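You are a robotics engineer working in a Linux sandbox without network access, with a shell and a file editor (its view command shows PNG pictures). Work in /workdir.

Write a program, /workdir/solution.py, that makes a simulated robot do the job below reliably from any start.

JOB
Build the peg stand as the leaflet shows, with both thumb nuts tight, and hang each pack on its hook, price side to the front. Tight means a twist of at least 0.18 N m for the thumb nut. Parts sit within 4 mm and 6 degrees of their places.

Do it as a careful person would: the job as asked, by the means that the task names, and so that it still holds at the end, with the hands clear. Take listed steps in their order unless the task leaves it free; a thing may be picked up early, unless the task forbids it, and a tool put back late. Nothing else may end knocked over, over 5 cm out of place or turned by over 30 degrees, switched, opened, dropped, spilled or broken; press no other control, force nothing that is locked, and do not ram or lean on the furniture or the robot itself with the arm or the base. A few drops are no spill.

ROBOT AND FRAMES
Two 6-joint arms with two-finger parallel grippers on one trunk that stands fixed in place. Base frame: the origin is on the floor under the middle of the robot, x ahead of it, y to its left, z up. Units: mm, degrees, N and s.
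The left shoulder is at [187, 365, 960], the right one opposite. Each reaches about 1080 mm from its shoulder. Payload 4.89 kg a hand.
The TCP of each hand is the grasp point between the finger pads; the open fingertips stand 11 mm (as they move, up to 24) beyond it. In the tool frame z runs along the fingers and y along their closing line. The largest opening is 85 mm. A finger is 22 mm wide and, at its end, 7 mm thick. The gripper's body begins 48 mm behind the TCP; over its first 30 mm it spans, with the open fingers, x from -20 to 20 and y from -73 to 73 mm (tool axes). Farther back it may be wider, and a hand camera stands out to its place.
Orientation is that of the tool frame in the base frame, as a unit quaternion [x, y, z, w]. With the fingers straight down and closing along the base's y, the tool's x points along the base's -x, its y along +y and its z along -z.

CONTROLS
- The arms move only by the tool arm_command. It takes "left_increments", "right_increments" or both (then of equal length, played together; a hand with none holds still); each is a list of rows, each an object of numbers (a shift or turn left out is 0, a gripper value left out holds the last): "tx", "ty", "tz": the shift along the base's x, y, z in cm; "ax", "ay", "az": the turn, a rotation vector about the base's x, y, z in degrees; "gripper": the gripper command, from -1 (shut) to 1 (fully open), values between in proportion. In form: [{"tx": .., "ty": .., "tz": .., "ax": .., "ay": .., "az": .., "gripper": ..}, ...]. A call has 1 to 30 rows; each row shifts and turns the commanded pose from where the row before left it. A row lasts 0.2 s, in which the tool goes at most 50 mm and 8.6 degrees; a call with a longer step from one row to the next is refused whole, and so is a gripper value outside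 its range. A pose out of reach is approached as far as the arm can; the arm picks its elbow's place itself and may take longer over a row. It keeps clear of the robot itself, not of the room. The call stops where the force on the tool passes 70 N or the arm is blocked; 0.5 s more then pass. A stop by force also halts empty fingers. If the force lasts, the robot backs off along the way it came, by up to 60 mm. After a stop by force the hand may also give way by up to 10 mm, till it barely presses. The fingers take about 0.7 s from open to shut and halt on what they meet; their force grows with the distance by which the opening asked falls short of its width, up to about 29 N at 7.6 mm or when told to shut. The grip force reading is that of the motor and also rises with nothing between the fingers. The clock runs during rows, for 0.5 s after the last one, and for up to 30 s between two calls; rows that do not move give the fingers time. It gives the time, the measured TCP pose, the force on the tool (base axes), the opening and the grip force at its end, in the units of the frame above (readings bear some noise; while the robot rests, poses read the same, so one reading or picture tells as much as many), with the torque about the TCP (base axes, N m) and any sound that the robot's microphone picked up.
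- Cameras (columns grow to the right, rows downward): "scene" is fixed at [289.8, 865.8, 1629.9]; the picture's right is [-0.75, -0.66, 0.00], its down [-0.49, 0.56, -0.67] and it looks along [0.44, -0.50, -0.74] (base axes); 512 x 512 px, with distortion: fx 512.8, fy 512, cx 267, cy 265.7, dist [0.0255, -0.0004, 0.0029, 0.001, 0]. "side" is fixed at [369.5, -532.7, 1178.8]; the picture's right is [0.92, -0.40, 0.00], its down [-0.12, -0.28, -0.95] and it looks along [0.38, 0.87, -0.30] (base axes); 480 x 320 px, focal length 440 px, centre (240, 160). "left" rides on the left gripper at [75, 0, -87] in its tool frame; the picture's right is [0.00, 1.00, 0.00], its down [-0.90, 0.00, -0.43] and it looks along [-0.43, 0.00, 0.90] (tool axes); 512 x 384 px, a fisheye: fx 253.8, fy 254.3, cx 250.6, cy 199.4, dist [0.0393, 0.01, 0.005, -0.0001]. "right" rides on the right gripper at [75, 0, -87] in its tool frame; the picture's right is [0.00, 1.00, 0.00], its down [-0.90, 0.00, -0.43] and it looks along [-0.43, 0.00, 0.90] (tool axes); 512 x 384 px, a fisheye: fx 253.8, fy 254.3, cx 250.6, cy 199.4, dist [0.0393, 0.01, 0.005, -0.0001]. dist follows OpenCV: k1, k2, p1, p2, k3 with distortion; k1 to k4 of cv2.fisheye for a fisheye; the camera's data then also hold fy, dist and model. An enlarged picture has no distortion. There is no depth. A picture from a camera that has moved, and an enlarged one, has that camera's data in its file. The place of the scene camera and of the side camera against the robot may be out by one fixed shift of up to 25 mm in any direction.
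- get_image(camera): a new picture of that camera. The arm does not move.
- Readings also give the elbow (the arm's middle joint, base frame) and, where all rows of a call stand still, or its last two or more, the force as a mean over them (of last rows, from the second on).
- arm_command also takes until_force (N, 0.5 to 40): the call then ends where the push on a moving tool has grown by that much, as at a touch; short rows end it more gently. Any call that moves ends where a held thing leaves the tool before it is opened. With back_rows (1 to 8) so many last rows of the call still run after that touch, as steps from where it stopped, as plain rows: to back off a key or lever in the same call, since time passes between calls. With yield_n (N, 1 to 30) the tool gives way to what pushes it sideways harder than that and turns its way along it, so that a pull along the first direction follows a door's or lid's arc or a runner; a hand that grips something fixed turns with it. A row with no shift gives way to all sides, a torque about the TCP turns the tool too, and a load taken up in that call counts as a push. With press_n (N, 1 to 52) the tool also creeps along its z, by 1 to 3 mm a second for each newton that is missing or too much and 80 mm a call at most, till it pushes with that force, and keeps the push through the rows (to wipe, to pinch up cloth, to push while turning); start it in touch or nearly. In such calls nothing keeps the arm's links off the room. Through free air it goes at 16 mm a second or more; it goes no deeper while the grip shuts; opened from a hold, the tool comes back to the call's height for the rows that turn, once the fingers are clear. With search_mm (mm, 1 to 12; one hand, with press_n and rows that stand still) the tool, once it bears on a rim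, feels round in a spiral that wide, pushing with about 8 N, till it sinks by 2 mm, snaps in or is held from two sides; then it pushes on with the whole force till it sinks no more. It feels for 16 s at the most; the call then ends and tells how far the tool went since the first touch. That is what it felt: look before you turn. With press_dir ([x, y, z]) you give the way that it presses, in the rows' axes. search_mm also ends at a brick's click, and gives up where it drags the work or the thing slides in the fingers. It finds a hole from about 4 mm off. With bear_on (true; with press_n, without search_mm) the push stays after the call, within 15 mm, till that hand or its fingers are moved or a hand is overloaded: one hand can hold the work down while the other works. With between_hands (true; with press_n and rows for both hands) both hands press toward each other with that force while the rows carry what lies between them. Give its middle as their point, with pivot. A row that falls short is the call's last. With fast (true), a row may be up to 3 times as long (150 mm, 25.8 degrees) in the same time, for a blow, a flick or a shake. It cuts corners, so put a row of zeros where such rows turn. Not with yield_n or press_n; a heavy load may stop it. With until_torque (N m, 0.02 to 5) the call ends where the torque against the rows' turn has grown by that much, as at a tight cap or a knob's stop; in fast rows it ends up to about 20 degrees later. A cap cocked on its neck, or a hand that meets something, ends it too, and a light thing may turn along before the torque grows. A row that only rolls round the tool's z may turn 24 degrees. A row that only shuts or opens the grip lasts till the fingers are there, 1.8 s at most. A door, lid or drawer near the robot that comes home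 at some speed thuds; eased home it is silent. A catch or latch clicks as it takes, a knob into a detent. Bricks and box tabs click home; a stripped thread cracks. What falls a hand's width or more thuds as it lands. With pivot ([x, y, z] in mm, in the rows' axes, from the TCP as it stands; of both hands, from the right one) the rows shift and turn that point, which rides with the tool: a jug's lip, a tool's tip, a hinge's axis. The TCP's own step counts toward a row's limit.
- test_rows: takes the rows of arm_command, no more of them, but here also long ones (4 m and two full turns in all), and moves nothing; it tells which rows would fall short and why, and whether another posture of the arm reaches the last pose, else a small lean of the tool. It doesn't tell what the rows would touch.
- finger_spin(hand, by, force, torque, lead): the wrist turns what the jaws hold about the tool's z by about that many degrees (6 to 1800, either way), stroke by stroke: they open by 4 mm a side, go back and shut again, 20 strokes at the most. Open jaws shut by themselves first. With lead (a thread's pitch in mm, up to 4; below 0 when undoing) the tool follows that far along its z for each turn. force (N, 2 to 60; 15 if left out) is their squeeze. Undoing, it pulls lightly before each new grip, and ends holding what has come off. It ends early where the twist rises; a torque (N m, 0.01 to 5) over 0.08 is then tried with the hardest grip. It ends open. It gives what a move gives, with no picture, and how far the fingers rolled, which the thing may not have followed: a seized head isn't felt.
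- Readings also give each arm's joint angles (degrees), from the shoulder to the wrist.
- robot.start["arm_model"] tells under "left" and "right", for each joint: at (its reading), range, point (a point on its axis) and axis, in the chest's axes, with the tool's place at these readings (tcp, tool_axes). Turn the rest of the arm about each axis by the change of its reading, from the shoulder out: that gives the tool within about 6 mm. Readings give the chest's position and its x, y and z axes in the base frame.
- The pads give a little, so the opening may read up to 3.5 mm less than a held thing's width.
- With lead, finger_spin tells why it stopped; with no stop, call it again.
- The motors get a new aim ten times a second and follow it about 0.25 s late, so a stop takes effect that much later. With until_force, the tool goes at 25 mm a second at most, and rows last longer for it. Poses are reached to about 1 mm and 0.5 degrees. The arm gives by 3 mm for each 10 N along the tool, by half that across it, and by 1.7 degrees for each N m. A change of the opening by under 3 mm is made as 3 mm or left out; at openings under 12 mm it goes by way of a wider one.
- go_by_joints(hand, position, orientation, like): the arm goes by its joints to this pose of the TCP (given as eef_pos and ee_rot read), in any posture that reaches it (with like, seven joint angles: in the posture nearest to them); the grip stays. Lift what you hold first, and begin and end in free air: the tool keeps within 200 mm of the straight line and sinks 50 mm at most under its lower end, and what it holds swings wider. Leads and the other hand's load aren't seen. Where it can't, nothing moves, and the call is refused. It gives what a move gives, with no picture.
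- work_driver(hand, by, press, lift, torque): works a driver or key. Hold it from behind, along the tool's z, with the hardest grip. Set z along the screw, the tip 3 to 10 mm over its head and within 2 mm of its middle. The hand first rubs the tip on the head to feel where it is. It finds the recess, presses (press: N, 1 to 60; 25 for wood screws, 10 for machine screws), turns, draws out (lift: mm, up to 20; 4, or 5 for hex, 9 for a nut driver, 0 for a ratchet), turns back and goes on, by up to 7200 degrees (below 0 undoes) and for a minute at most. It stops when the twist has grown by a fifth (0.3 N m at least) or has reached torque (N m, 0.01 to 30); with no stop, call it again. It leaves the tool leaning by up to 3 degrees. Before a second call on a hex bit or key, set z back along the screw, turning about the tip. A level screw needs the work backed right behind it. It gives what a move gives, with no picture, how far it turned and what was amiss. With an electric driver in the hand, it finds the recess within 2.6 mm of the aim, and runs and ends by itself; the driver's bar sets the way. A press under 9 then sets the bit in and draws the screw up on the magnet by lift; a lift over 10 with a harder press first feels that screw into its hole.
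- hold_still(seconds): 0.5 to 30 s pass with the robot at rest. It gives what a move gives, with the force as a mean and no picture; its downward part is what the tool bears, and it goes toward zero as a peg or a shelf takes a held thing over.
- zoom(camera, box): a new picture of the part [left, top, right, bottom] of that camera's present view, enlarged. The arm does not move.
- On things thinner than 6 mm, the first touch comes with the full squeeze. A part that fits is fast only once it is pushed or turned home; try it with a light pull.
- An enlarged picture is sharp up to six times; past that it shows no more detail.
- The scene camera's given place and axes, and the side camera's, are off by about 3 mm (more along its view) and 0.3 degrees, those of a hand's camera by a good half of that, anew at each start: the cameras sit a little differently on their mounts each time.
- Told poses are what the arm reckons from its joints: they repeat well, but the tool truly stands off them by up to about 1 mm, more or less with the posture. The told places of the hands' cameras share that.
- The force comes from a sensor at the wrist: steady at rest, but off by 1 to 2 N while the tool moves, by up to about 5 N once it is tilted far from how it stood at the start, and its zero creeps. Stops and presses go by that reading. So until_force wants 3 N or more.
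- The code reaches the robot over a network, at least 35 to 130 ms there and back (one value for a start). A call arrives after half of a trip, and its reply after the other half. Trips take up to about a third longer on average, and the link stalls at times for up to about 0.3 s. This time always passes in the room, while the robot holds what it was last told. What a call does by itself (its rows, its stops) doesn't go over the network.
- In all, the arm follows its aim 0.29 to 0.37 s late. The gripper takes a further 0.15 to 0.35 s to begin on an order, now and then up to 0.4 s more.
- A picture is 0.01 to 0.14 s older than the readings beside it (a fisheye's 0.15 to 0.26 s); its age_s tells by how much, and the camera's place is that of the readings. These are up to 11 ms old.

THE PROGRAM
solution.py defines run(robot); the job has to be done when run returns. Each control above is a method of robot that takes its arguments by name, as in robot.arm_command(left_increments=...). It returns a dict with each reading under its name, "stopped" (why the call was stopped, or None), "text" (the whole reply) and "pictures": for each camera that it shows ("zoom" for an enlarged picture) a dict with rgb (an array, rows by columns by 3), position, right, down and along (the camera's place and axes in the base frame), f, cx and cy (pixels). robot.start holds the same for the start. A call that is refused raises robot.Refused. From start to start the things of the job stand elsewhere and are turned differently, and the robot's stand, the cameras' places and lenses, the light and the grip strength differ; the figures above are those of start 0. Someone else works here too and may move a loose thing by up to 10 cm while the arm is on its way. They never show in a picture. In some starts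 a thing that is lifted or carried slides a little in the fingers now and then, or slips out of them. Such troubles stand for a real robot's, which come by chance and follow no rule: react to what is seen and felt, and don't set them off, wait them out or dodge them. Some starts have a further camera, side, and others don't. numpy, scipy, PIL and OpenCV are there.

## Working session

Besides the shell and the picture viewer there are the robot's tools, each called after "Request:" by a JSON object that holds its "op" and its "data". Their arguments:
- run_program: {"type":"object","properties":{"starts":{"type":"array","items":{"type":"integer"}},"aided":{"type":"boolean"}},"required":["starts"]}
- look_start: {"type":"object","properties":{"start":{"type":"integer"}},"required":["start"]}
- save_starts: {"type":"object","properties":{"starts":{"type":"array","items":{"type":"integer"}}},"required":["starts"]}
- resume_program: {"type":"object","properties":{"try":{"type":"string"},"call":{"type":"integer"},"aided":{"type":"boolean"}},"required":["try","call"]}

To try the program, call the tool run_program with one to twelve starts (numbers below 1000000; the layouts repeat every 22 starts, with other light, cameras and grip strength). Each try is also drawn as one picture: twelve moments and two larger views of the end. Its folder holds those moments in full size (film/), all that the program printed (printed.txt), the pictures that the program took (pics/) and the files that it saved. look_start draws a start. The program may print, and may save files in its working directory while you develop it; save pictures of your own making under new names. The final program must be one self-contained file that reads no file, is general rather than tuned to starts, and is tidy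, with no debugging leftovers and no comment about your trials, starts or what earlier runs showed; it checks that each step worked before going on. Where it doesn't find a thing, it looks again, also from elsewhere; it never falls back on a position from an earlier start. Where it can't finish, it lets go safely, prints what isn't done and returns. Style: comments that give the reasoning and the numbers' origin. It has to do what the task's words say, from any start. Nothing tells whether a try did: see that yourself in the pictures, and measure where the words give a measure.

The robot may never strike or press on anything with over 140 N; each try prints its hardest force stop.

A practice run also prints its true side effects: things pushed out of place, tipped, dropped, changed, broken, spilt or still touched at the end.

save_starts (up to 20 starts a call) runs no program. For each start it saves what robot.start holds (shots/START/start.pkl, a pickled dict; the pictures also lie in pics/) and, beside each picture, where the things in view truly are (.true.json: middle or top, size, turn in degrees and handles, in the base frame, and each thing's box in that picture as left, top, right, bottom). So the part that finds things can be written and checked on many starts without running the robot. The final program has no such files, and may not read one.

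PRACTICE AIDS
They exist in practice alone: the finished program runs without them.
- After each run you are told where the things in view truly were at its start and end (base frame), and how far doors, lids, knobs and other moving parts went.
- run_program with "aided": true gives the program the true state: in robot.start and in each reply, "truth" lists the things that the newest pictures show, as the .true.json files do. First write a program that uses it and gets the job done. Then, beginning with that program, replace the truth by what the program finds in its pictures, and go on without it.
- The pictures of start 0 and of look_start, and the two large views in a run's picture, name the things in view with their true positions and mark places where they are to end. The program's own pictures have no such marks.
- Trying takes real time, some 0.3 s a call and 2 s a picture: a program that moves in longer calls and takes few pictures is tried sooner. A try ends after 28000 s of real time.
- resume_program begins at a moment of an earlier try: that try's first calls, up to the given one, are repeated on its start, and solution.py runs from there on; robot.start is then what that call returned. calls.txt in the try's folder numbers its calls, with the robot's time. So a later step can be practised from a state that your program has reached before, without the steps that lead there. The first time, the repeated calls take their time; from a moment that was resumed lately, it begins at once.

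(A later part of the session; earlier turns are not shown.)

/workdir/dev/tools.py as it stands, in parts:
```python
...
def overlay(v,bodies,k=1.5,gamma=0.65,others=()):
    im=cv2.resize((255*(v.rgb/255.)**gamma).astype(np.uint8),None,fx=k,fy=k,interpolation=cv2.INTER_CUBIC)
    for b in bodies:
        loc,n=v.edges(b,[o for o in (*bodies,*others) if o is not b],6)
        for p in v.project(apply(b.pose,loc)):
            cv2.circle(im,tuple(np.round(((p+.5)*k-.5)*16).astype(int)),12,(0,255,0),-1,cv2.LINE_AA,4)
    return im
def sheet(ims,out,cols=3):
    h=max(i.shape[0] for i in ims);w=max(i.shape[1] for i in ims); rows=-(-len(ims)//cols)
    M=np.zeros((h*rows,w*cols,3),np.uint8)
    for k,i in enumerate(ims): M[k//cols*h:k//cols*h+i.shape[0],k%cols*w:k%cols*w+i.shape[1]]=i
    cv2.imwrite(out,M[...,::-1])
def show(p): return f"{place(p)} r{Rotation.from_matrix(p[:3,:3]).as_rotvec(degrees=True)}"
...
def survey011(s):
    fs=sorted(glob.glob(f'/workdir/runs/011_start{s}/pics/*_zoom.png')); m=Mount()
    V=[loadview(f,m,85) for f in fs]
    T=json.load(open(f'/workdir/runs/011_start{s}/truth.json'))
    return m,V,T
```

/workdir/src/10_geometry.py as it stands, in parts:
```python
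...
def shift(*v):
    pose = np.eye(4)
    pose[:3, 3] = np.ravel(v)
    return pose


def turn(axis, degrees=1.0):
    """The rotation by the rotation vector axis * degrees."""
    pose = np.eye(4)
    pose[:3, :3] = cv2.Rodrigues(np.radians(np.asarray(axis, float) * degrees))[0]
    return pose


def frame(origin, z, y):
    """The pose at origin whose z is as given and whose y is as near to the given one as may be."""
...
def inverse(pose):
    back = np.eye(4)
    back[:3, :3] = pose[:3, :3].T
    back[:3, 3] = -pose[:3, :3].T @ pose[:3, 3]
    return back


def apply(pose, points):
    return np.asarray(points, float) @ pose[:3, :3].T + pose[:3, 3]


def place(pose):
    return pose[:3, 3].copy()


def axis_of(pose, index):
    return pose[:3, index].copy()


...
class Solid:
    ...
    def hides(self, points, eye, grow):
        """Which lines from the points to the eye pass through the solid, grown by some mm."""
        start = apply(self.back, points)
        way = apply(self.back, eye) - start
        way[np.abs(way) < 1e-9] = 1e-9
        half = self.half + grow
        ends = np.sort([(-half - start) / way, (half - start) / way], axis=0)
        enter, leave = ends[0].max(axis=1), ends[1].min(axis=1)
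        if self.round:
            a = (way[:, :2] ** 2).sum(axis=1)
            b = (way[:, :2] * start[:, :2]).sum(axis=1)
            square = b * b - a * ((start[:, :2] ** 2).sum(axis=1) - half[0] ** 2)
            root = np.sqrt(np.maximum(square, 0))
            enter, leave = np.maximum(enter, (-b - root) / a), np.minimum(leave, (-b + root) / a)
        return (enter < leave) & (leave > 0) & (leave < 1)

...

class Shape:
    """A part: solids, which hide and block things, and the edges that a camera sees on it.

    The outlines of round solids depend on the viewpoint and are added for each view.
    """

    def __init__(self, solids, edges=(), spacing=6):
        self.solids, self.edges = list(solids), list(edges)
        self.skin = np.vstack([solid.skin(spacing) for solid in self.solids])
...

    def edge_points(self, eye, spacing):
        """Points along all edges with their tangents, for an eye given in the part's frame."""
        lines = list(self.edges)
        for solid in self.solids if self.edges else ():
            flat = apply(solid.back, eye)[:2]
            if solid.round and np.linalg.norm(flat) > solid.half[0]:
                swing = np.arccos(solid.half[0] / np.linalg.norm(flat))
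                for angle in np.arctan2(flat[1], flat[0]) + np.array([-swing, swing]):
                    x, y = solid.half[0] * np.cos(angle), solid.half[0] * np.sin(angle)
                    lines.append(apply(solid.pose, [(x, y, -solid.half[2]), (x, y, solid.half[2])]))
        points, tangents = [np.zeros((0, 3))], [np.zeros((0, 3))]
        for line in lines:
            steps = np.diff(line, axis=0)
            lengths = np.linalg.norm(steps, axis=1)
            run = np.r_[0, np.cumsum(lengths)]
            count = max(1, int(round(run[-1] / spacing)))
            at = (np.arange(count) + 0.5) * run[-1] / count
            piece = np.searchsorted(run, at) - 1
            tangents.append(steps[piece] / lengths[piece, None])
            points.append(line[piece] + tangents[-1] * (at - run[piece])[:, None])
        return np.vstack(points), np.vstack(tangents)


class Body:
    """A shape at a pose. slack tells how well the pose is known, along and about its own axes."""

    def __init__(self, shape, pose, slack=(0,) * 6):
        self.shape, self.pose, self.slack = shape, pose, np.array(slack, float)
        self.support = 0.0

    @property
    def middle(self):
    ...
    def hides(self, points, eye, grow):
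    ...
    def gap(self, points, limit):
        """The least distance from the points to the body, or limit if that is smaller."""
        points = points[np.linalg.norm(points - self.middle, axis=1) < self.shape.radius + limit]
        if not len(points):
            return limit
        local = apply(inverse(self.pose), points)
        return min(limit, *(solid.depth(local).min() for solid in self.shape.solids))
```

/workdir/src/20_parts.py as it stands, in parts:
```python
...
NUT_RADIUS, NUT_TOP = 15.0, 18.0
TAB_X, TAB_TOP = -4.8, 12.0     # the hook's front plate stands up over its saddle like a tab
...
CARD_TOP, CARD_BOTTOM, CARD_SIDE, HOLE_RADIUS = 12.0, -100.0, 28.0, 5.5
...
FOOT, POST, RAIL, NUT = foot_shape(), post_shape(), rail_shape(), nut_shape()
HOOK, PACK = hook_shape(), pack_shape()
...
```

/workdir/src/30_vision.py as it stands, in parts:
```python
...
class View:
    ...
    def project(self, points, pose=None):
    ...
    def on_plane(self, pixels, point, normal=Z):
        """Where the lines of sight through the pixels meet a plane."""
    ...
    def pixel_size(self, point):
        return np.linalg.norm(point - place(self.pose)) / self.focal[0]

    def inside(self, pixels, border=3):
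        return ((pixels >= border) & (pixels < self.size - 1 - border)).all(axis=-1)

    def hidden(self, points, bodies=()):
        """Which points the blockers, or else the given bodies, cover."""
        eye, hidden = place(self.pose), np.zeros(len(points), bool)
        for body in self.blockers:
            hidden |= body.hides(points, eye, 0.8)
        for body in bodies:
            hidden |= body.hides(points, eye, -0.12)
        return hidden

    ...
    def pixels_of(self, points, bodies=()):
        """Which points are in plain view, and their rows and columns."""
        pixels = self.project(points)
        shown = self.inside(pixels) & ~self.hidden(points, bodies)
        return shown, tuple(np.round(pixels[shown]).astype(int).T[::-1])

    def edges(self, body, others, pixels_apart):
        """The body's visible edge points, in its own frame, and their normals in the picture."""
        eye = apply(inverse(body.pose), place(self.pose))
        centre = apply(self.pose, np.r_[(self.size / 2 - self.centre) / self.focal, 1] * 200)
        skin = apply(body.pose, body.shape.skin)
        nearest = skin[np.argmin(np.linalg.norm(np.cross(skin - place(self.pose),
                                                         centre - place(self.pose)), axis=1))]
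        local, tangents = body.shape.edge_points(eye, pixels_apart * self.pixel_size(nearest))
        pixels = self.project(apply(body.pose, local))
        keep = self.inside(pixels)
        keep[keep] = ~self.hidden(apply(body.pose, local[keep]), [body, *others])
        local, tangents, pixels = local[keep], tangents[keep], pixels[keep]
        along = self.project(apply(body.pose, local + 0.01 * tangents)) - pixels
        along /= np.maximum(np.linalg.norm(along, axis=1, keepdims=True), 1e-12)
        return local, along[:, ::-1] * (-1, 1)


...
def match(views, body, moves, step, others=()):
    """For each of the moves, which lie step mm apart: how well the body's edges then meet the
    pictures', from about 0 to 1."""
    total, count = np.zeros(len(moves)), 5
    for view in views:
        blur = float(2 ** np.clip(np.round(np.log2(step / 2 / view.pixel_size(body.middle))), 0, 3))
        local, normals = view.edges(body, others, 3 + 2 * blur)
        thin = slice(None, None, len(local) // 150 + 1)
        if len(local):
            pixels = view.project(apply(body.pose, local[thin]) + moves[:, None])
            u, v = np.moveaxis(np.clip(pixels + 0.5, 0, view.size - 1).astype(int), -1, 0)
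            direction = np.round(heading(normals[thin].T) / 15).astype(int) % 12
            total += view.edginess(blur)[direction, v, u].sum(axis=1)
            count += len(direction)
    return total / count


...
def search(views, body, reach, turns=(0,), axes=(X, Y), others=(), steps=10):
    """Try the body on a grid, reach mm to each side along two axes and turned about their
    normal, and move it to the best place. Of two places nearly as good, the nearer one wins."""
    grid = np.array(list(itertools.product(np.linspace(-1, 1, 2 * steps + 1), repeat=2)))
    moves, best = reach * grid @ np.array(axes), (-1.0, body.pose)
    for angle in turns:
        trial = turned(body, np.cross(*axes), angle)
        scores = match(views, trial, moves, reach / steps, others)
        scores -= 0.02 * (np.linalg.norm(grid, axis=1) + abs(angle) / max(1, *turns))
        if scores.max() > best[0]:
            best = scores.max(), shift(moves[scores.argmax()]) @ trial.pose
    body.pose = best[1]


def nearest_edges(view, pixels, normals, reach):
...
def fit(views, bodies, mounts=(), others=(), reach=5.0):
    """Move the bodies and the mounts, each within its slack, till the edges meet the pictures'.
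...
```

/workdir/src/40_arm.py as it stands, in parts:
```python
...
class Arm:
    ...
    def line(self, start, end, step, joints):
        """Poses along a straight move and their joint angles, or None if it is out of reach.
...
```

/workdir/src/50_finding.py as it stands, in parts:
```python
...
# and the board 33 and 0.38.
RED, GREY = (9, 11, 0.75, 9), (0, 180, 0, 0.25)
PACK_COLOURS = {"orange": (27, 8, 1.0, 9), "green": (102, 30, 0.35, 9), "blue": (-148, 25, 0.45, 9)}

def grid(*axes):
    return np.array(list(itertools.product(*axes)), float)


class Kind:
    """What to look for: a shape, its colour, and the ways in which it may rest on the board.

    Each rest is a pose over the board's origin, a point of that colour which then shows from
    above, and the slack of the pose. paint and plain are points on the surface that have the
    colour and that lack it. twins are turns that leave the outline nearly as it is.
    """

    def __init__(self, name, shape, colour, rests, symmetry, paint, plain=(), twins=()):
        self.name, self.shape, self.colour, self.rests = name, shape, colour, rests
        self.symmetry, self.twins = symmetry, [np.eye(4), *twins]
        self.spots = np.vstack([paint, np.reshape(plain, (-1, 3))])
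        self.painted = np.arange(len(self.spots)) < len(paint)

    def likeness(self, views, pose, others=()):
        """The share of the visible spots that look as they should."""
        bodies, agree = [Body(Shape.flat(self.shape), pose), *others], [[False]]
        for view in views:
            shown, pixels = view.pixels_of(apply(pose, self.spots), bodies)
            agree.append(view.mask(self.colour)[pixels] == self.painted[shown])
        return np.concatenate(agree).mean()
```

```bash
cd /workdir && python3 - <<'EOF'
s=open('src/50_finding.py').read()
s=s[:s.index('def grid(*axes)')]
s+='''def grid(*axes):
    return np.array(list(itertools.product(*axes)), float)


class Kind:
    """What to look for: a shape, its colour, and the ways in which it may rest on the board.

    rests: pairs of a pose over the board and that pose's slack. anchor: a point inside the part
    that shows its colour from all sides. symmetry: the turn after which it looks the same.
    paint, plain: points on its surface that have the colour, and that lack it. twins: turns that
    change little but the paint.
    """

    def __init__(self, name, shape, colour, rests, anchor, symmetry, paint, plain=(), twins=()):
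        self.name, self.shape, self.colour, self.rests = name, shape, colour, rests
        self.anchor, self.symmetry, self.twins = anchor, symmetry, [np.eye(4), *twins]
        self.spots = np.vstack([paint, np.reshape(plain, (-1, 3))])
        self.painted = np.arange(len(self.spots)) < len(paint)

    def likeness(self, views, body, others=()):
        """The share of the visible spots that look as they should."""
        agree = [[False]]
        for view in views:
            shown, pixels = view.pixels_of(apply(body.pose, self.spots), [body, *others])
            agree.append(view.mask(self.colour)[pixels] == self.painted[shown])
        return np.concatenate(agree).mean()


UPRIGHT = (3, 3, 4, 0.2, 0.2, 3)
POSTS = Kind("post", POST, RED, [(np.eye(4), (3, 3, 3, 1, 1, 3))], (0, 0, 110), 90,
             np.vstack([grid((-8, 8), (-4, 4), range(50, 171, 15)),
                        grid((-4, 4), (-8, 8), range(50, 171, 15))]))
RAILS = Kind("rail", RAIL, GREY, [(np.eye(4), UPRIGHT)], (0, 37, 18), 180,
             grid((-3, 3), range(-110, 111, 10), (10, 19)))
NUTS = Kind("thumb nut", NUT, GREY, [(np.eye(4), UPRIGHT)], (0, 0, 14), 1,
            grid(range(-8, 9, 4), range(-8, 9, 4), [NUT_TOP]))
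# The hooks come on a bar that is 40 mm high.
HOOKS = Kind("hook", HOOK, GREY, [(shift(0, 0, 40), (3, 3, 3, 0.5, 1.5, 3))], (TAB_X, 0, 0), 360,
             grid((TAB_X - 1, TAB_X + 1), range(-6, 7, 4), range(-10, 10, 3)))


def pack_kind(name):
    """The price side is coloured all over but for its window; of the back, only the header is."""
    middle = shift(0, 0, (CARD_TOP + CARD_BOTTOM) / 2)
    rests = [(shift(0, 0, -CARD_BOTTOM), (3, 3, 3, 1, 4, 3)),
             (shift(0, 0, 11) @ turn(Y, 90), (6, 3, 3, 3, 8, 4))]
    paint = np.vstack([grid((-1, 1), (-22, -16, -10, 10, 16, 22), (-2, 3, 8)),
                       grid([-1], (-25, 25), range(-90, -10, 10))])
    plain = np.vstack([grid([1], (-25, 25), range(-90, -10, 10)),
                       grid((-11, 11), (-8, 0, 8), (-66, -58, -50))])
    return Kind(f"{name} pack", PACK, PACK_COLOURS[name], rests, (0, 15, 3), 360, paint, plain,
                [middle @ turn(axis, 180) @ inverse(middle) for axis in (X, Y, Z)])


PACKS = {name: pack_kind(name) for name in PACK_COLOURS}


def leads(view, kind, floor, known):
    """Likely poses of the kind in one picture, each with a score. The anchor is tried on every
    third pixel of its colour that no known body explains."""
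    mask = view.mask(kind.colour)
    if kind.colour is GREY:     # so are table and floor, but they don't stand out
        mask = mask & (cv2.absdiff(cv2.blur(view.rgb, (3, 3)),
                                   cv2.medianBlur(view.rgb, 71)).max(axis=2) > 7)
    pixels = 3.0 * np.argwhere(mask[::3, ::3])[:, ::-1]
    for rest, slack in kind.rests if len(pixels) else ():
        anchor = apply(rest, kind.anchor)
        level = (floor + anchor[2]) * Z
        seeds = view.on_plane(pixels, level)
        seeds = seeds[~view.hidden(view.on_plane(pixels, floor * Z), known, 3)]
        middle = view.on_plane(view.size / 2, level)[0]
        # From one turn to the next, the part's ends move by about 5 mm.
        extent = np.hypot(*(apply(rest, kind.shape.skin) - anchor).T[:2]).max()
        poses = [shift(middle) @ turn(Z, yaw) @ shift(-anchor) @ rest
                 for yaw in np.arange(0, kind.symmetry, np.degrees(5 / extent))]
        scores = np.array([match([view], Body(kind.shape, pose), seeds - middle, 3)
                           for pose in poses])
        for _ in range(5 if len(seeds) else 0):
            which, where = np.unravel_index(scores.argmax(), scores.shape)
            yield scores.max(), Body(kind.shape, shift(seeds[where] - middle) @ poses[which], slack)
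            scores[:, np.linalg.norm(seeds - seeds[where], axis=1) < 25] = -1


def hunt(views, kind, count, floor, known):
    """Up to count parts of the kind in these pictures, apart from the known bodies."""
    found, tried = [], []
    for score, body in sorted((lead for view in views for lead in leads(view, kind, floor, known)),
                              key=lambda lead: -lead[0]):
        if score < 0.1 or len(tried) >= count + 8:
            break
        if any(np.linalg.norm(body.middle - other) < 6 for other in tried):
            continue
        tried.append(body.middle)
        search(views, body, 6, (-2, 0, 2), others=known, steps=4)
        fit(views, [body], others=known, reach=8)
        likeness, twin = max(((kind.likeness(views, Body(kind.shape, body.pose @ twin), known), twin)
                              for twin in kind.twins), key=lambda pair: pair[0])
        body.pose = body.pose @ twin
        fit(views, [body], others=known, reach=4)
        body.lead, body.likeness = score, likeness
        if body.support > 0.3 and likeness > 0.6:
            found.append(body)
    best = []
    for body in sorted(found, key=lambda body: -body.support * body.likeness):
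        if all(other.gap(apply(body.pose, body.shape.skin), 0) > -1 for other in (*best, *known)):
            best.append(body)
    return best[:count]
'''
open('src/50_finding.py','w').write(s)
s=open('src/30_vision.py').read()
s=s.replace('''    def hidden(self, points, bodies=()):
        """Which points the blockers, or else the given bodies, cover."""''','''    def hidden(self, points, bodies=(), grow=-0.12):
        """Which points the blockers or the given bodies cover. A body is taken a little smaller
        than it is, or it would cover its own edges."""''').replace("body.hides(points, eye, -0.12)","body.hides(points, eye, grow)")
open('src/30_vision.py','w').write(s)
EOF
cat > dev/t6.py <<'EOF'
exec(open('/workdir/dev/tools.py').read())
import time
A=np.array
for s in map(int,sys.argv[1:]):
    m,V,T=survey011(s); V=V[:6]
    foot=Body(FOOT,shift(860,370,749),(3,3,3,.1,.1,1)); fit(V,[foot],[m],reach=6)
    sh,px=V[0].pixels_of(apply(foot.pose,grid(range(-50,10,5),range(-100,101,10),[6])))
    g=np.median(V[0].rgb[px],axis=0); m.grey=g/g.mean()
    known=[foot]; print('start',s,place(foot.pose))
    for kind,n in ((POSTS,2),*((k,1) for k in PACKS.values()),(RAILS,1),(NUTS,2),(HOOKS,3)):
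        t=time.time(); got=hunt(V,kind,n+1,foot.pose[2,3],known)
        out=[]
        for b in got:
            tr=min((x for x in T if 'centre' in x and kind.name.split()[-1] in x['name']),key=lambda x:np.linalg.norm(b.middle-x['centre']))
            out.append(f"e{np.linalg.norm(b.middle-tr['centre']):.0f} l{b.lead:.2f} s{b.support:.2f} k{b.likeness:.2f}"+(f" x{axis_of(b.pose,0).round(1)} z{axis_of(b.pose,2).round(1)}" if kind.shape is PACK else ''))
        print(f'  {kind.name} {time.time()-t:.1f}s',' | '.join(out[:n]),'  EXTRA',out[n:])
        known+=got[:n]
    sheet([overlay(v,known,1) for v in V],f'v/s{s}.png')
EOF
python3 dev/t6.py 1 3 6
```

```text
start 1 [859.78 370.71 749.42]
  post 3.5s e20 l0.32 s0.43 k0.60   EXTRA []
  orange pack 3.6s e2 l0.53 s0.80 k0.99 x[ 1. -0. -0.] z[0. 0. 1.]   EXTRA ['e33 l0.25 s0.40 k0.68 x[ 0.  -0.2  1. ] z[ 0.1 -1.  -0.2]']
  green pack 4.0s e2 l0.46 s0.89 k0.99 x[-0.1 -0.  -1. ] z[ 1.  -0.  -0.1]   EXTRA []
  blue pack 6.6s e6 l0.41 s0.51 k0.99 x[ 0.1 -0.   1. ] z[ 1.   0.  -0.1]   EXTRA ['e131 l0.34 s0.46 k0.64 x[-0. -0.  1.] z[1.  0.1 0. ]']
  rail 38.8s e2 l0.40 s0.79 k0.99   EXTRA ['e2 l0.44 s0.79 k0.99']
  thumb nut 2.2s e1 l0.28 s0.73 k0.99 | e1 l0.69 s0.73 k0.99   EXTRA ['e1 l0.61 s0.67 k0.98']
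  hook 16.9s e322 l0.46 s0.39 k0.99 | e246 l0.44 s0.40 k0.96 | e323 l0.46 s0.39 k0.99   EXTRA ['e368 l0.42 s0.39 k0.97']
start 3 [858.72 370.13 749.41]
  post 3.8s e2 l0.12 s0.66 k0.78 | e3 l0.23 s0.42 k0.61   EXTRA []
  orange pack 4.3s e2 l0.55 s0.79 k0.94 x[ 1.  0. -0.] z[ 0. -0.  1.]   EXTRA ['e90 l0.30 s0.39 k0.71 x[-0.  -0.1  1. ] z[ 0.  -1.  -0.1]']
  green pack 3.3s e2 l0.47 s0.73 k0.94 x[ 1. -0. -0.] z[ 0. -0.  1.]   EXTRA []
  blue pack 6.6s e1 l0.52 s0.75 k0.89 x[ 1. -0. -0.] z[0. 0. 1.]   EXTRA ['e186 l0.32 s0.54 k0.66 x[-0.1  0.1 -1. ] z[-0.1  1.   0.1]']
  rail 40.3s e2 l0.48 s0.70 k0.99   EXTRA ['e327 l0.36 s0.36 k1.00']
  thumb nut 2.1s e2 l0.68 s0.72 k0.98 | e2 l0.29 s0.72 k0.98   EXTRA ['e2 l0.64 s0.65 k0.98']
  hook 18.7s e346 l0.47 s0.54 k0.98 | e262 l0.43 s0.46 k0.97 | e151 l0.41 s0.39 k0.99   EXTRA ['e377 l0.44 s0.36 k0.99']
start 6 [860.2  368.41 748.65]
  post 3.1s e2 l0.13 s0.66 k0.70   EXTRA []
  orange pack 4.2s e2 l0.54 s0.85 k0.86 x[-0. -0. -1.] z[ 1. -0. -0.]   EXTRA ['e49 l0.31 s0.47 k0.79 x[0.1 0.  1. ] z[-0.1 -1.   0.1]']
  green pack 2.7s e2 l0.45 s0.74 k0.89 x[1. 0. 0.] z[-0. -0.  1.]   EXTRA ['e86 l0.23 s0.50 k0.63 x[-0.   0.1  1. ] z[-0.  -1.   0.1]']
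  blue pack 6.5s e3 l0.53 s0.77 k0.94 x[ 1. -0. -0.] z[ 0. -0.  1.]   EXTRA ['e191 l0.33 s0.55 k0.65 x[-0.1  0.1 -1. ] z[-0.   1.   0.1]']
  rail 34.0s e2 l0.43 s0.74 k0.99   EXTRA []
  thumb nut 2.1s e2 l0.27 s0.73 k0.98 | e2 l0.65 s0.73 k0.98   EXTRA ['e2 l0.63 s0.68 k0.98']
  hook 15.3s e204 l0.42 s0.42 k0.99 | e299 l0.44 s0.40 k0.97 | e145 l0.43 s0.37 k0.99   EXTRA ['e436 l0.47 s0.35 k0.98']
```

```bash
cd /workdir && python3 - <<'EOF'
s=open('src/50_finding.py').read()
a=s.index('def leads(')
s=s[:a]+'''def seed_pixels(view, colour, on_board):
    """Every third pixel of the colour, on the brown board or anywhere."""
    mask = view.mask(colour)
    if colour is GREY:      # so are table and floor, but they don't stand out
        mask = mask & (cv2.absdiff(cv2.blur(view.rgb, (3, 3)),
                                   cv2.medianBlur(view.rgb, 71)).max(axis=2) > 7)
    board = cv2.findNonZero(cv2.erode(view.mask(BROWN).astype(np.uint8), np.ones((15, 15))))
    if on_board and board is not None:
        hull = cv2.fillConvexPoly(np.zeros(mask.shape, np.uint8), cv2.convexHull(board), 1)
        mask = mask & (cv2.dilate(hull, np.ones((35, 35))) > 0)
    return 3.0 * np.argwhere(mask[::3, ::3])[:, ::-1]


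def leads(view, kind, floor, known, on_board):
    """Likely poses of the kind in one picture, each with a score: its anchor is tried at all
    seed pixels that no known body explains."""
    pixels = seed_pixels(view, kind.colour, on_board)
    if len(pixels):
        pixels = pixels[~view.hidden(view.on_plane(pixels, floor * Z), known, 3)]
    for rest, slack in kind.rests if len(pixels) else ():
        anchor, skin = apply(rest, kind.anchor), apply(rest, kind.shape.skin)
        seeds = view.on_plane(pixels, (floor + anchor[2]) * Z)
        # From one turn to the next, the part's ends move by about 5 mm.
        yaws = np.arange(0, kind.symmetry, np.degrees(5 / np.hypot(*(skin - anchor).T[:2]).max()))
        # The taller the part, the faster its outline changes from place to place.
        cells = np.unique(seeds[:, :2] // (6000 / skin[:, 2].max()), axis=0, return_inverse=True)[1]
        for cell in range(cells.max() + 1):
            spots = seeds[cells.ravel() == cell]
            middle = spots.mean(axis=0)
            poses = [shift(middle) @ turn(Z, yaw) @ shift(-anchor) @ rest for yaw in yaws]
            scores = np.array([match([view], Body(kind.shape, pose), spots - middle, 3)
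                               for pose in poses])
            while scores.max() > 0.12:
                which, where = np.unravel_index(scores.argmax(), scores.shape)
                yield scores.max(), Body(kind.shape, shift(spots[where] - middle) @ poses[which],
                                         slack)
                scores[:, np.linalg.norm(spots - spots[where], axis=1) < 25] = 0


def hunt(views, kind, count, floor, known, on_board=True):
    """Up to count parts of the kind in these pictures, apart from the known bodies."""
    found, tried = [], []
    for score, body in sorted((lead for view in views for lead in leads(view, kind, floor, known, on_board)),
                              key=lambda lead: -lead[0]):
        if len(tried) == 3 * count + 5:
            break
        if any(np.linalg.norm(body.middle - other) < 6 for other in tried):
            continue
        tried.append(body.middle)
        search(views, body, 6, (-2, 0, 2), others=known, steps=4)
        fit(views, [body], others=known, reach=8)
        likeness, twin = max(((kind.likeness(views, Body(kind.shape, body.pose @ twin), known), twin)
                              for twin in kind.twins), key=lambda pair: pair[0])
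        body.pose = body.pose @ twin
        fit(views, [body], others=known, reach=4)
        body.lead, body.likeness = score, likeness
        if body.support > 0.3 and likeness > 0.6:
            found.append(body)
    best = []
    for body in sorted(found, key=lambda body: -body.support * body.likeness):
        if all(np.linalg.norm(body.middle - other.middle) > 15 for other in (*best, *known)):
            best.append(body)
    return best[:count]
'''
s=s.replace("RED, GREY = (9, 11, 0.75, 9), (0, 180, 0, 0.25)","RED, BROWN, GREY = (9, 12, 0.6, 9), (33, 15, 0.22, 0.6), (0, 180, 0, 0.25)")
open('src/50_finding.py','w').write(s)
s=open('src/30_vision.py').read()
s=s.replace("thin = slice(None, None, len(local) // 150 + 1)","thin = slice(None, None, len(local) // 120 + 1)")
open('src/30_vision.py','w').write(s)
EOF
python3 dev/t6.py 1 3 6
```

```text
start 1 [859.78 370.71 749.42]
  post 4.1s e9 l0.37 s0.60 k0.98 | e20 l0.56 s0.43 k0.63   EXTRA []
  orange pack 4.3s e2 l0.42 s0.81 k0.99 x[ 1. -0. -0.] z[0. 0. 1.]   EXTRA ['e43 l0.33 s0.48 k0.63 x[-0.2 -0.   1. ] z[ 0. -1.  0.]']
  green pack 3.8s e2 l0.45 s0.89 k0.99 x[-0.1 -0.  -1. ] z[ 1.  -0.  -0.1]   EXTRA ['e29 l0.27 s0.50 k0.70 x[ 0. -0.  1.] z[-0.  1.  0.]']
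  blue pack 4.8s e2 l0.43 s0.88 k0.98 x[0.2 0.  1. ] z[ 1.   0.  -0.2]   EXTRA ['e89 l0.26 s0.36 k0.95 x[-0.1  0.1  1. ] z[-1.   0.  -0.1]']
  rail 26.1s e2 l0.44 s0.79 k0.99   EXTRA ['e18 l0.37 s0.47 k0.99']
  thumb nut 1.6s e1 l0.68 s0.73 k0.99 | e1 l0.59 s0.67 k0.98   EXTRA []
  hook 18.0s    EXTRA []
start 3 [858.72 370.13 749.41]
  post 3.8s e2 l0.50 s0.66 k0.85 | e16 l0.54 s0.43 k0.60   EXTRA ['e20 l0.53 s0.40 k0.64']
  orange pack 4.0s e2 l0.55 s0.83 k0.99 x[ 1. -0.  0.] z[-0.  0.  1.]   EXTRA ['e55 l0.32 s0.52 k0.66 x[0.1 0.1 1. ] z[ 0.   1.  -0.1]']
  green pack 3.6s e3 l0.24 s0.74 k0.94 x[ 1. -0. -0.] z[ 0. -0.  1.]   EXTRA ['e46 l0.23 s0.49 k0.73 x[0. 0. 1.] z[ 0.  1. -0.]']
  blue pack 5.6s e1 l0.56 s0.75 k0.89 x[ 1. -0. -0.] z[0. 0. 1.]   EXTRA ['e51 l0.25 s0.43 k0.83 x[0.1 0.1 1. ] z[-0.  -1.   0.1]']
  rail 25.2s e2 l0.53 s0.70 k0.99   EXTRA ['e19 l0.43 s0.43 k0.99']
  thumb nut 1.3s e2 l0.61 s0.72 k0.98 | e2 l0.61 s0.65 k0.98   EXTRA []
  hook 19.1s    EXTRA []
start 6 [860.2  368.41 748.65]
  post 3.8s e2 l0.51 s0.66 k0.78 | e20 l0.52 s0.43 k0.66   EXTRA []
  orange pack 4.1s e2 l0.63 s0.85 k0.86 x[-0. -0. -1.] z[ 1. -0. -0.]   EXTRA ['e30 l0.39 s0.43 k0.61 x[-1.   0.1 -0.1] z[-0.1  0.   1. ]']
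  green pack 3.3s e2 l0.27 s0.74 k0.89 x[1. 0. 0.] z[-0. -0.  1.]   EXTRA ['e65 l0.30 s0.50 k0.64 x[0. 0. 1.] z[-0. -1.  0.]']
  blue pack 5.4s e3 l0.55 s0.77 k0.95 x[ 1. -0. -0.] z[ 0. -0.  1.]   EXTRA ['e58 l0.29 s0.41 k0.67 x[0. 0. 1.] z[-0.1  1.  -0. ]']
  rail 24.4s e2 l0.35 s0.74 k0.99   EXTRA []
  thumb nut 1.9s e2 l0.28 s0.73 k0.98 | e2 l0.59 s0.68 k0.98   EXTRA []
  hook 18.3s    EXTRA []
```

View /workdir/v/s1.png

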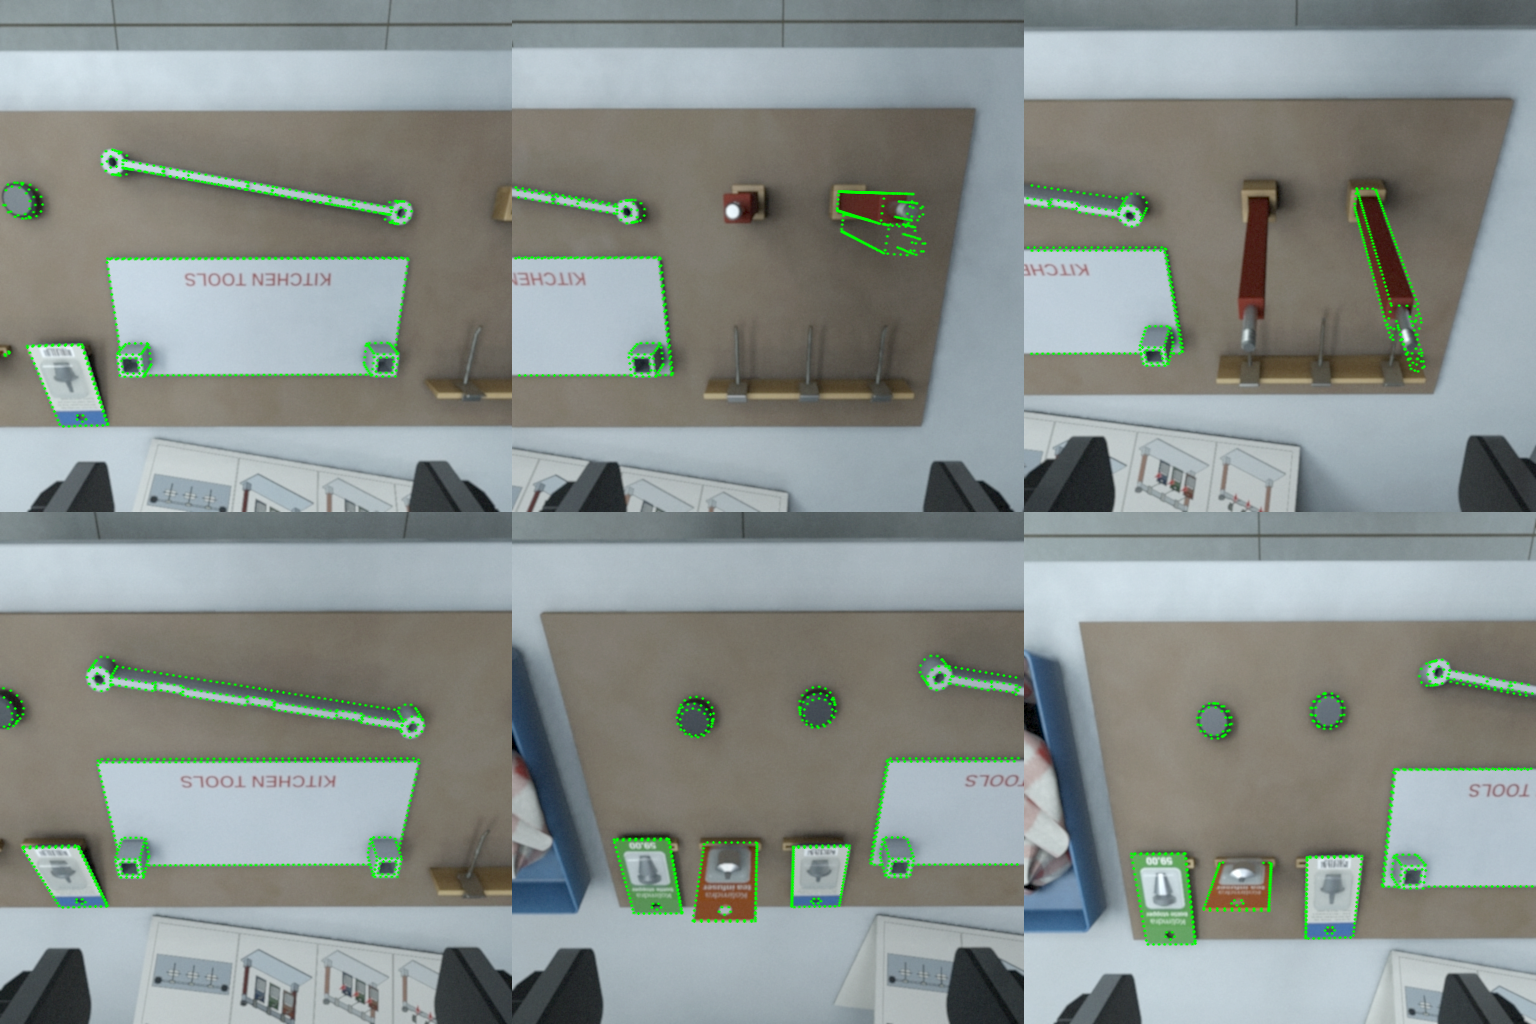

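```bash
cd /workdir && python3 - <<'EOF'
s=open('src/10_geometry.py').read()
a=s.index('    def edge_points(self, eye, spacing):'); b=s.index('class Body:')
s=s[:a]+'''    @functools.lru_cache(maxsize=None)
    def fixed_points(self, spacing):
        return [points_along(line, spacing) for line in self.edges]

    def edge_points(self, eye, spacing):
        """Points along all edges with their tangents, for an eye given in the part's frame."""
        pieces = list(self.fixed_points(1.25 ** round(np.log(spacing) / np.log(1.25))))
        for solid in self.solids:
            flat, (radius, _, half) = apply(solid.back, eye)[:2], solid.half
            if solid.round and np.linalg.norm(flat) > radius:
                swing = np.arccos(radius / np.linalg.norm(flat))
                for angle in np.arctan2(flat[1], flat[0]) + np.array([-swing, swing]):
                    x, y = radius * np.cos(angle), radius * np.sin(angle)
                    pieces.append(points_along(apply(solid.pose, [(x, y, -half), (x, y, half)]),
                                               spacing))
        return np.hsplit(np.vstack(pieces), 2)


'''+s[b:]
s=s.replace('''class Shape:''','''def points_along(line, spacing):
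    """Evenly spread points on a polyline, each followed by the tangent there."""
    steps = line[1:] - line[:-1]
    lengths = np.linalg.norm(steps, axis=1)
    run = np.cumsum(lengths)
    count = max(1, round(run[-1] / spacing))
    at = (np.arange(count) + 0.5) * run[-1] / count
    piece = np.searchsorted(run, at)
    tangents = steps[piece] / lengths[piece, None]
    return np.hstack([line[piece + 1] + tangents * (at - run[piece])[:, None], tangents])


class Shape:''')
s=s.replace('''        ends = np.sort([(-half - start) / way, (half - start) / way], axis=0)
        enter, leave = ends[0].max(axis=1), ends[1].min(axis=1)
''','''        ends = (-half - start) / way, (half - start) / way
        enter, leave = np.minimum(*ends).max(axis=1), np.maximum(*ends).min(axis=1)
''')
open('src/10_geometry.py','w').write(s)
s=open('src/30_vision.py').read()
s=s.replace('''        eye = apply(inverse(body.pose), place(self.pose))
        centre = apply(self.pose, np.r_[(self.size / 2 - self.centre) / self.focal, 1] * 200)
        skin = apply(body.pose, body.shape.skin)
        nearest = skin[np.argmin(np.linalg.norm(np.cross(skin - place(self.pose),
                                                         centre - place(self.pose)), axis=1))]
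        local, tangents = body.shape.edge_points(eye, pixels_apart * self.pixel_size(nearest))
''','''        skin = apply(body.pose, body.shape.skin[::7])
        skin = skin[self.inside(self.project(skin), -30)]
        if not len(skin):
            return np.zeros((0, 3)), np.zeros((0, 2))
        local, tangents = body.shape.edge_points(apply(inverse(body.pose), place(self.pose)),
                                                 pixels_apart * self.pixel_size(skin.mean(axis=0)))
''')
s=s.replace('''            best = scores.max(), shift(moves[scores.argmax()]) @ trial.pose
    body.pose = best[1]
''','''            best = scores.max(), shift(moves[scores.argmax()]) @ trial.pose
    body.pose = best[1]
    return best[0]
''')
s=s.replace('''normal, and move it to the best place. Of two places nearly as good, the nearer one wins."""''','''normal. Moves it to the best place, or the nearer of two nearly as good, and gives the score."""''')
open('src/30_vision.py','w').write(s)
s=open('src/50_finding.py').read()
s=s.replace('''    found, tried = [], []
    for score, body in sorted((lead for view in views for lead in leads(view, kind, floor, known, on_board)),
                              key=lambda lead: -lead[0]):
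''','''    found, tried = [], []
    ranked = sorted((lead for view in views for lead in leads(view, kind, floor, known, on_board)),
                    key=lambda lead: -lead[0])[:150]
    ranked = [(search(views, body, 6, others=known, steps=4), body) for _, body in ranked]
    for score, body in sorted(ranked, key=lambda lead: -lead[0]):
''')
s=s.replace("        search(views, body, 6, (-2, 0, 2), others=known, steps=4)\n","")
s=s.replace("cv2.dilate(hull, np.ones((35, 35))) > 0","hull > 0")
open('src/50_finding.py','w').write(s)
EOF
python3 -m cProfile -s tottime dev/t6.py 1 | head -40 | cut -c1-200
```

```text
start 1 [859.73 370.71 749.33]
  post 3.6s e2 l0.53 s0.64 k0.82 | e20 l0.27 s0.45 k0.63   EXTRA []
  orange pack 3.7s e2 l0.62 s0.79 k0.99 x[ 1. -0. -0.] z[0. 0. 1.]   EXTRA ['e54 l0.18 s0.46 k0.71 x[ 0.  -0.1  1. ] z[ 0.  -1.  -0.1]']
  green pack 3.2s e2 l0.59 s0.88 k0.99 x[-0.1 -0.  -1. ] z[ 1.  -0.  -0.1]   EXTRA ['e38 l0.19 s0.51 k0.72 x[-0.1 -0.1  1. ] z[-0.   1.   0.1]']
  blue pack 3.2s e6 l0.40 s0.51 k0.99 x[ 0.1 -0.   1. ] z[ 1.   0.  -0.1]   EXTRA ['e89 l0.18 s0.36 k0.95 x[-0.1  0.1  1. ] z[-1.   0.  -0.1]']
  rail 16.3s e2 l0.47 s0.79 k0.99   EXTRA ['e18 l0.25 s0.47 k0.99']
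  thumb nut 1.4s e1 l0.68 s0.74 k0.99 | e1 l0.65 s0.67 k0.98   EXTRA []
  hook 6.5s e423 l0.09 s0.32 k0.98   EXTRA []
         8212749 function calls (8191108 primitive calls) in 39.681 seconds

   Ordered by: internal time

   ncalls  tottime  percall  cumtime  percall filename:lineno(function)
   390039    5.847    0.000    5.847    0.000 {method 'reduce' of 'numpy.ufunc' objects}
   425218    3.568    0.000    3.742    0.000 src:50(apply)
     4470    2.963    0.001    9.860    0.002 src:522(nearest_edges)
    69566    2.254    0.000    4.673    0.000 src:380(project)
     7034    2.125    0.000   17.815    0.003 src:485(match)
    55386    1.879    0.000    4.112    0.000 src:101(hides)
     8940    1.367    0.000    1.367    0.000 {remap}
    38638    1.289    0.000    7.717    0.000 src:223(hides)
   117704    0.942    0.000    1.528    0.000 src:43(inverse)
   126547    0.845    0.000    1.822    0.000 _linalg.py:2623(norm)
    10745    0.734    0.000   14.112    0.001 src:459(edges)
    23382    0.707    0.000    1.655    0.000 src:162(points_along)
   224454    0.703    0.000    0.972    0.000 _twodim_base_impl.py:176(eye)
      157    0.675    0.004   16.891    0.108 src:552(fit)
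     9335    0.601    0.000    3.668    0.000 src:192(edge_points)
    19833    0.590    0.000    0.590    0.000 _methods.py:98(_clip)
       36    0.491    0.014    0.529    0.015 src:439(tint)
       18    0.489    0.027    0.489    0.027 {medianBlur}
    39024    0.482    0.000    0.482    0.000 {built-in method numpy.array}
    35418    0.461    0.000    0.461    0.000 {Rodrigues}
     4518    0.441    0.000    0.441    0.000 {GaussianBlur}
       12    0.426    0.036    0.759    0.063 src:423(edginess)
    18850    0.382    0.000    3.208    0.000 _methods.py:117(_mean)
       42    0.372    0.009    0.372    0.009 {convexHull}
   599380    0.340    0.000    0.340    0.000 {built-in method numpy.asarray}
   298343    0.290    0.000    0.290    0.000 {built-in method numpy.zeros}
    21089    0.286    0.000    0.463    0.000 src:401(inside)
```

```bash
cd /workdir && cat > dev/t7.py <<'EOF'
exec(open('/workdir/dev/tools.py').read())
s=1
m,V,T=survey011(s); V=V[:6]
foot=Body(FOOT,shift(860,370,749),(3,3,3,.1,.1,1)); fit(V,[foot],[m],reach=6)
sh,px=V[0].pixels_of(apply(foot.pose,grid(range(-50,10,5),range(-100,101,10),[6])))
g=np.median(V[0].rgb[px],axis=0); m.grey=g/g.mean()
B=[]
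for k,p in ((POSTS,shift(710,610,749)),(POSTS,shift(710,700,749)),*[(HOOKS,shift(895,y,789)) for y in (595,670,745)]):
    b=Body(k.shape,p,k.rests[0][1]); print([round(search([v],Body(k.shape,p),3,steps=2),2) for v in V[:4]], end=' ')
    print(round(search(V,b,6,steps=4),2),end=' '); fit(V,[b],reach=8); print(show(b.pose),round(b.support,2),k.likeness(V,b)); B.append(b)
ims=[overlay(V[i],B,1) for i in (1,2)]
for i in (1,2):
    im=overlay(V[i],[],1)
    for c,col in ((RED,(255,0,0)),(GREY,(0,255,255))):
        for p in seed_pixels(V[i],c,True).astype(int): im[p[1]:p[1]+2,p[0]:p[0]+2]=col
    ims.append(im)
sheet([cv2.resize(i[130:430,150:480],None,fx=2,fy=2,interpolation=cv2.INTER_NEAREST) for i in ims],'v/a.png',2)
EOF
python3 dev/t7.py
```

```text
[np.float64(0.05), np.float64(0.23), np.float64(0.51), np.float64(0.0)] 0.36 [708.42 611.6  750.19] r[ 0.18  0.08 -0.32] 0.65 0.5068493150684932
[np.float64(0.0), np.float64(0.52), np.float64(0.49), np.float64(0.0)] 0.52 [708.66 701.06 748.72] r[-0.14  0.26 -0.96] 0.64 0.821917808219178
[np.float64(0.31), np.float64(0.41), np.float64(0.27), np.float64(0.28)] 0.3 [895.37 595.31 791.46] r[0.03 0.38 0.2 ] 0.55 0.18584070796460178
[np.float64(0.0), np.float64(0.29), np.float64(0.32), np.float64(0.0)] 0.32 [893.37 670.97 787.67] r[-0.02  0.26 -0.46] 0.63 0.0
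[np.float64(0.0), np.float64(0.2), np.float64(0.28), np.float64(0.0)] 0.24 [899.42 746.33 790.54] r[0.03 0.38 0.17] 0.38 0.40350877192982454
```

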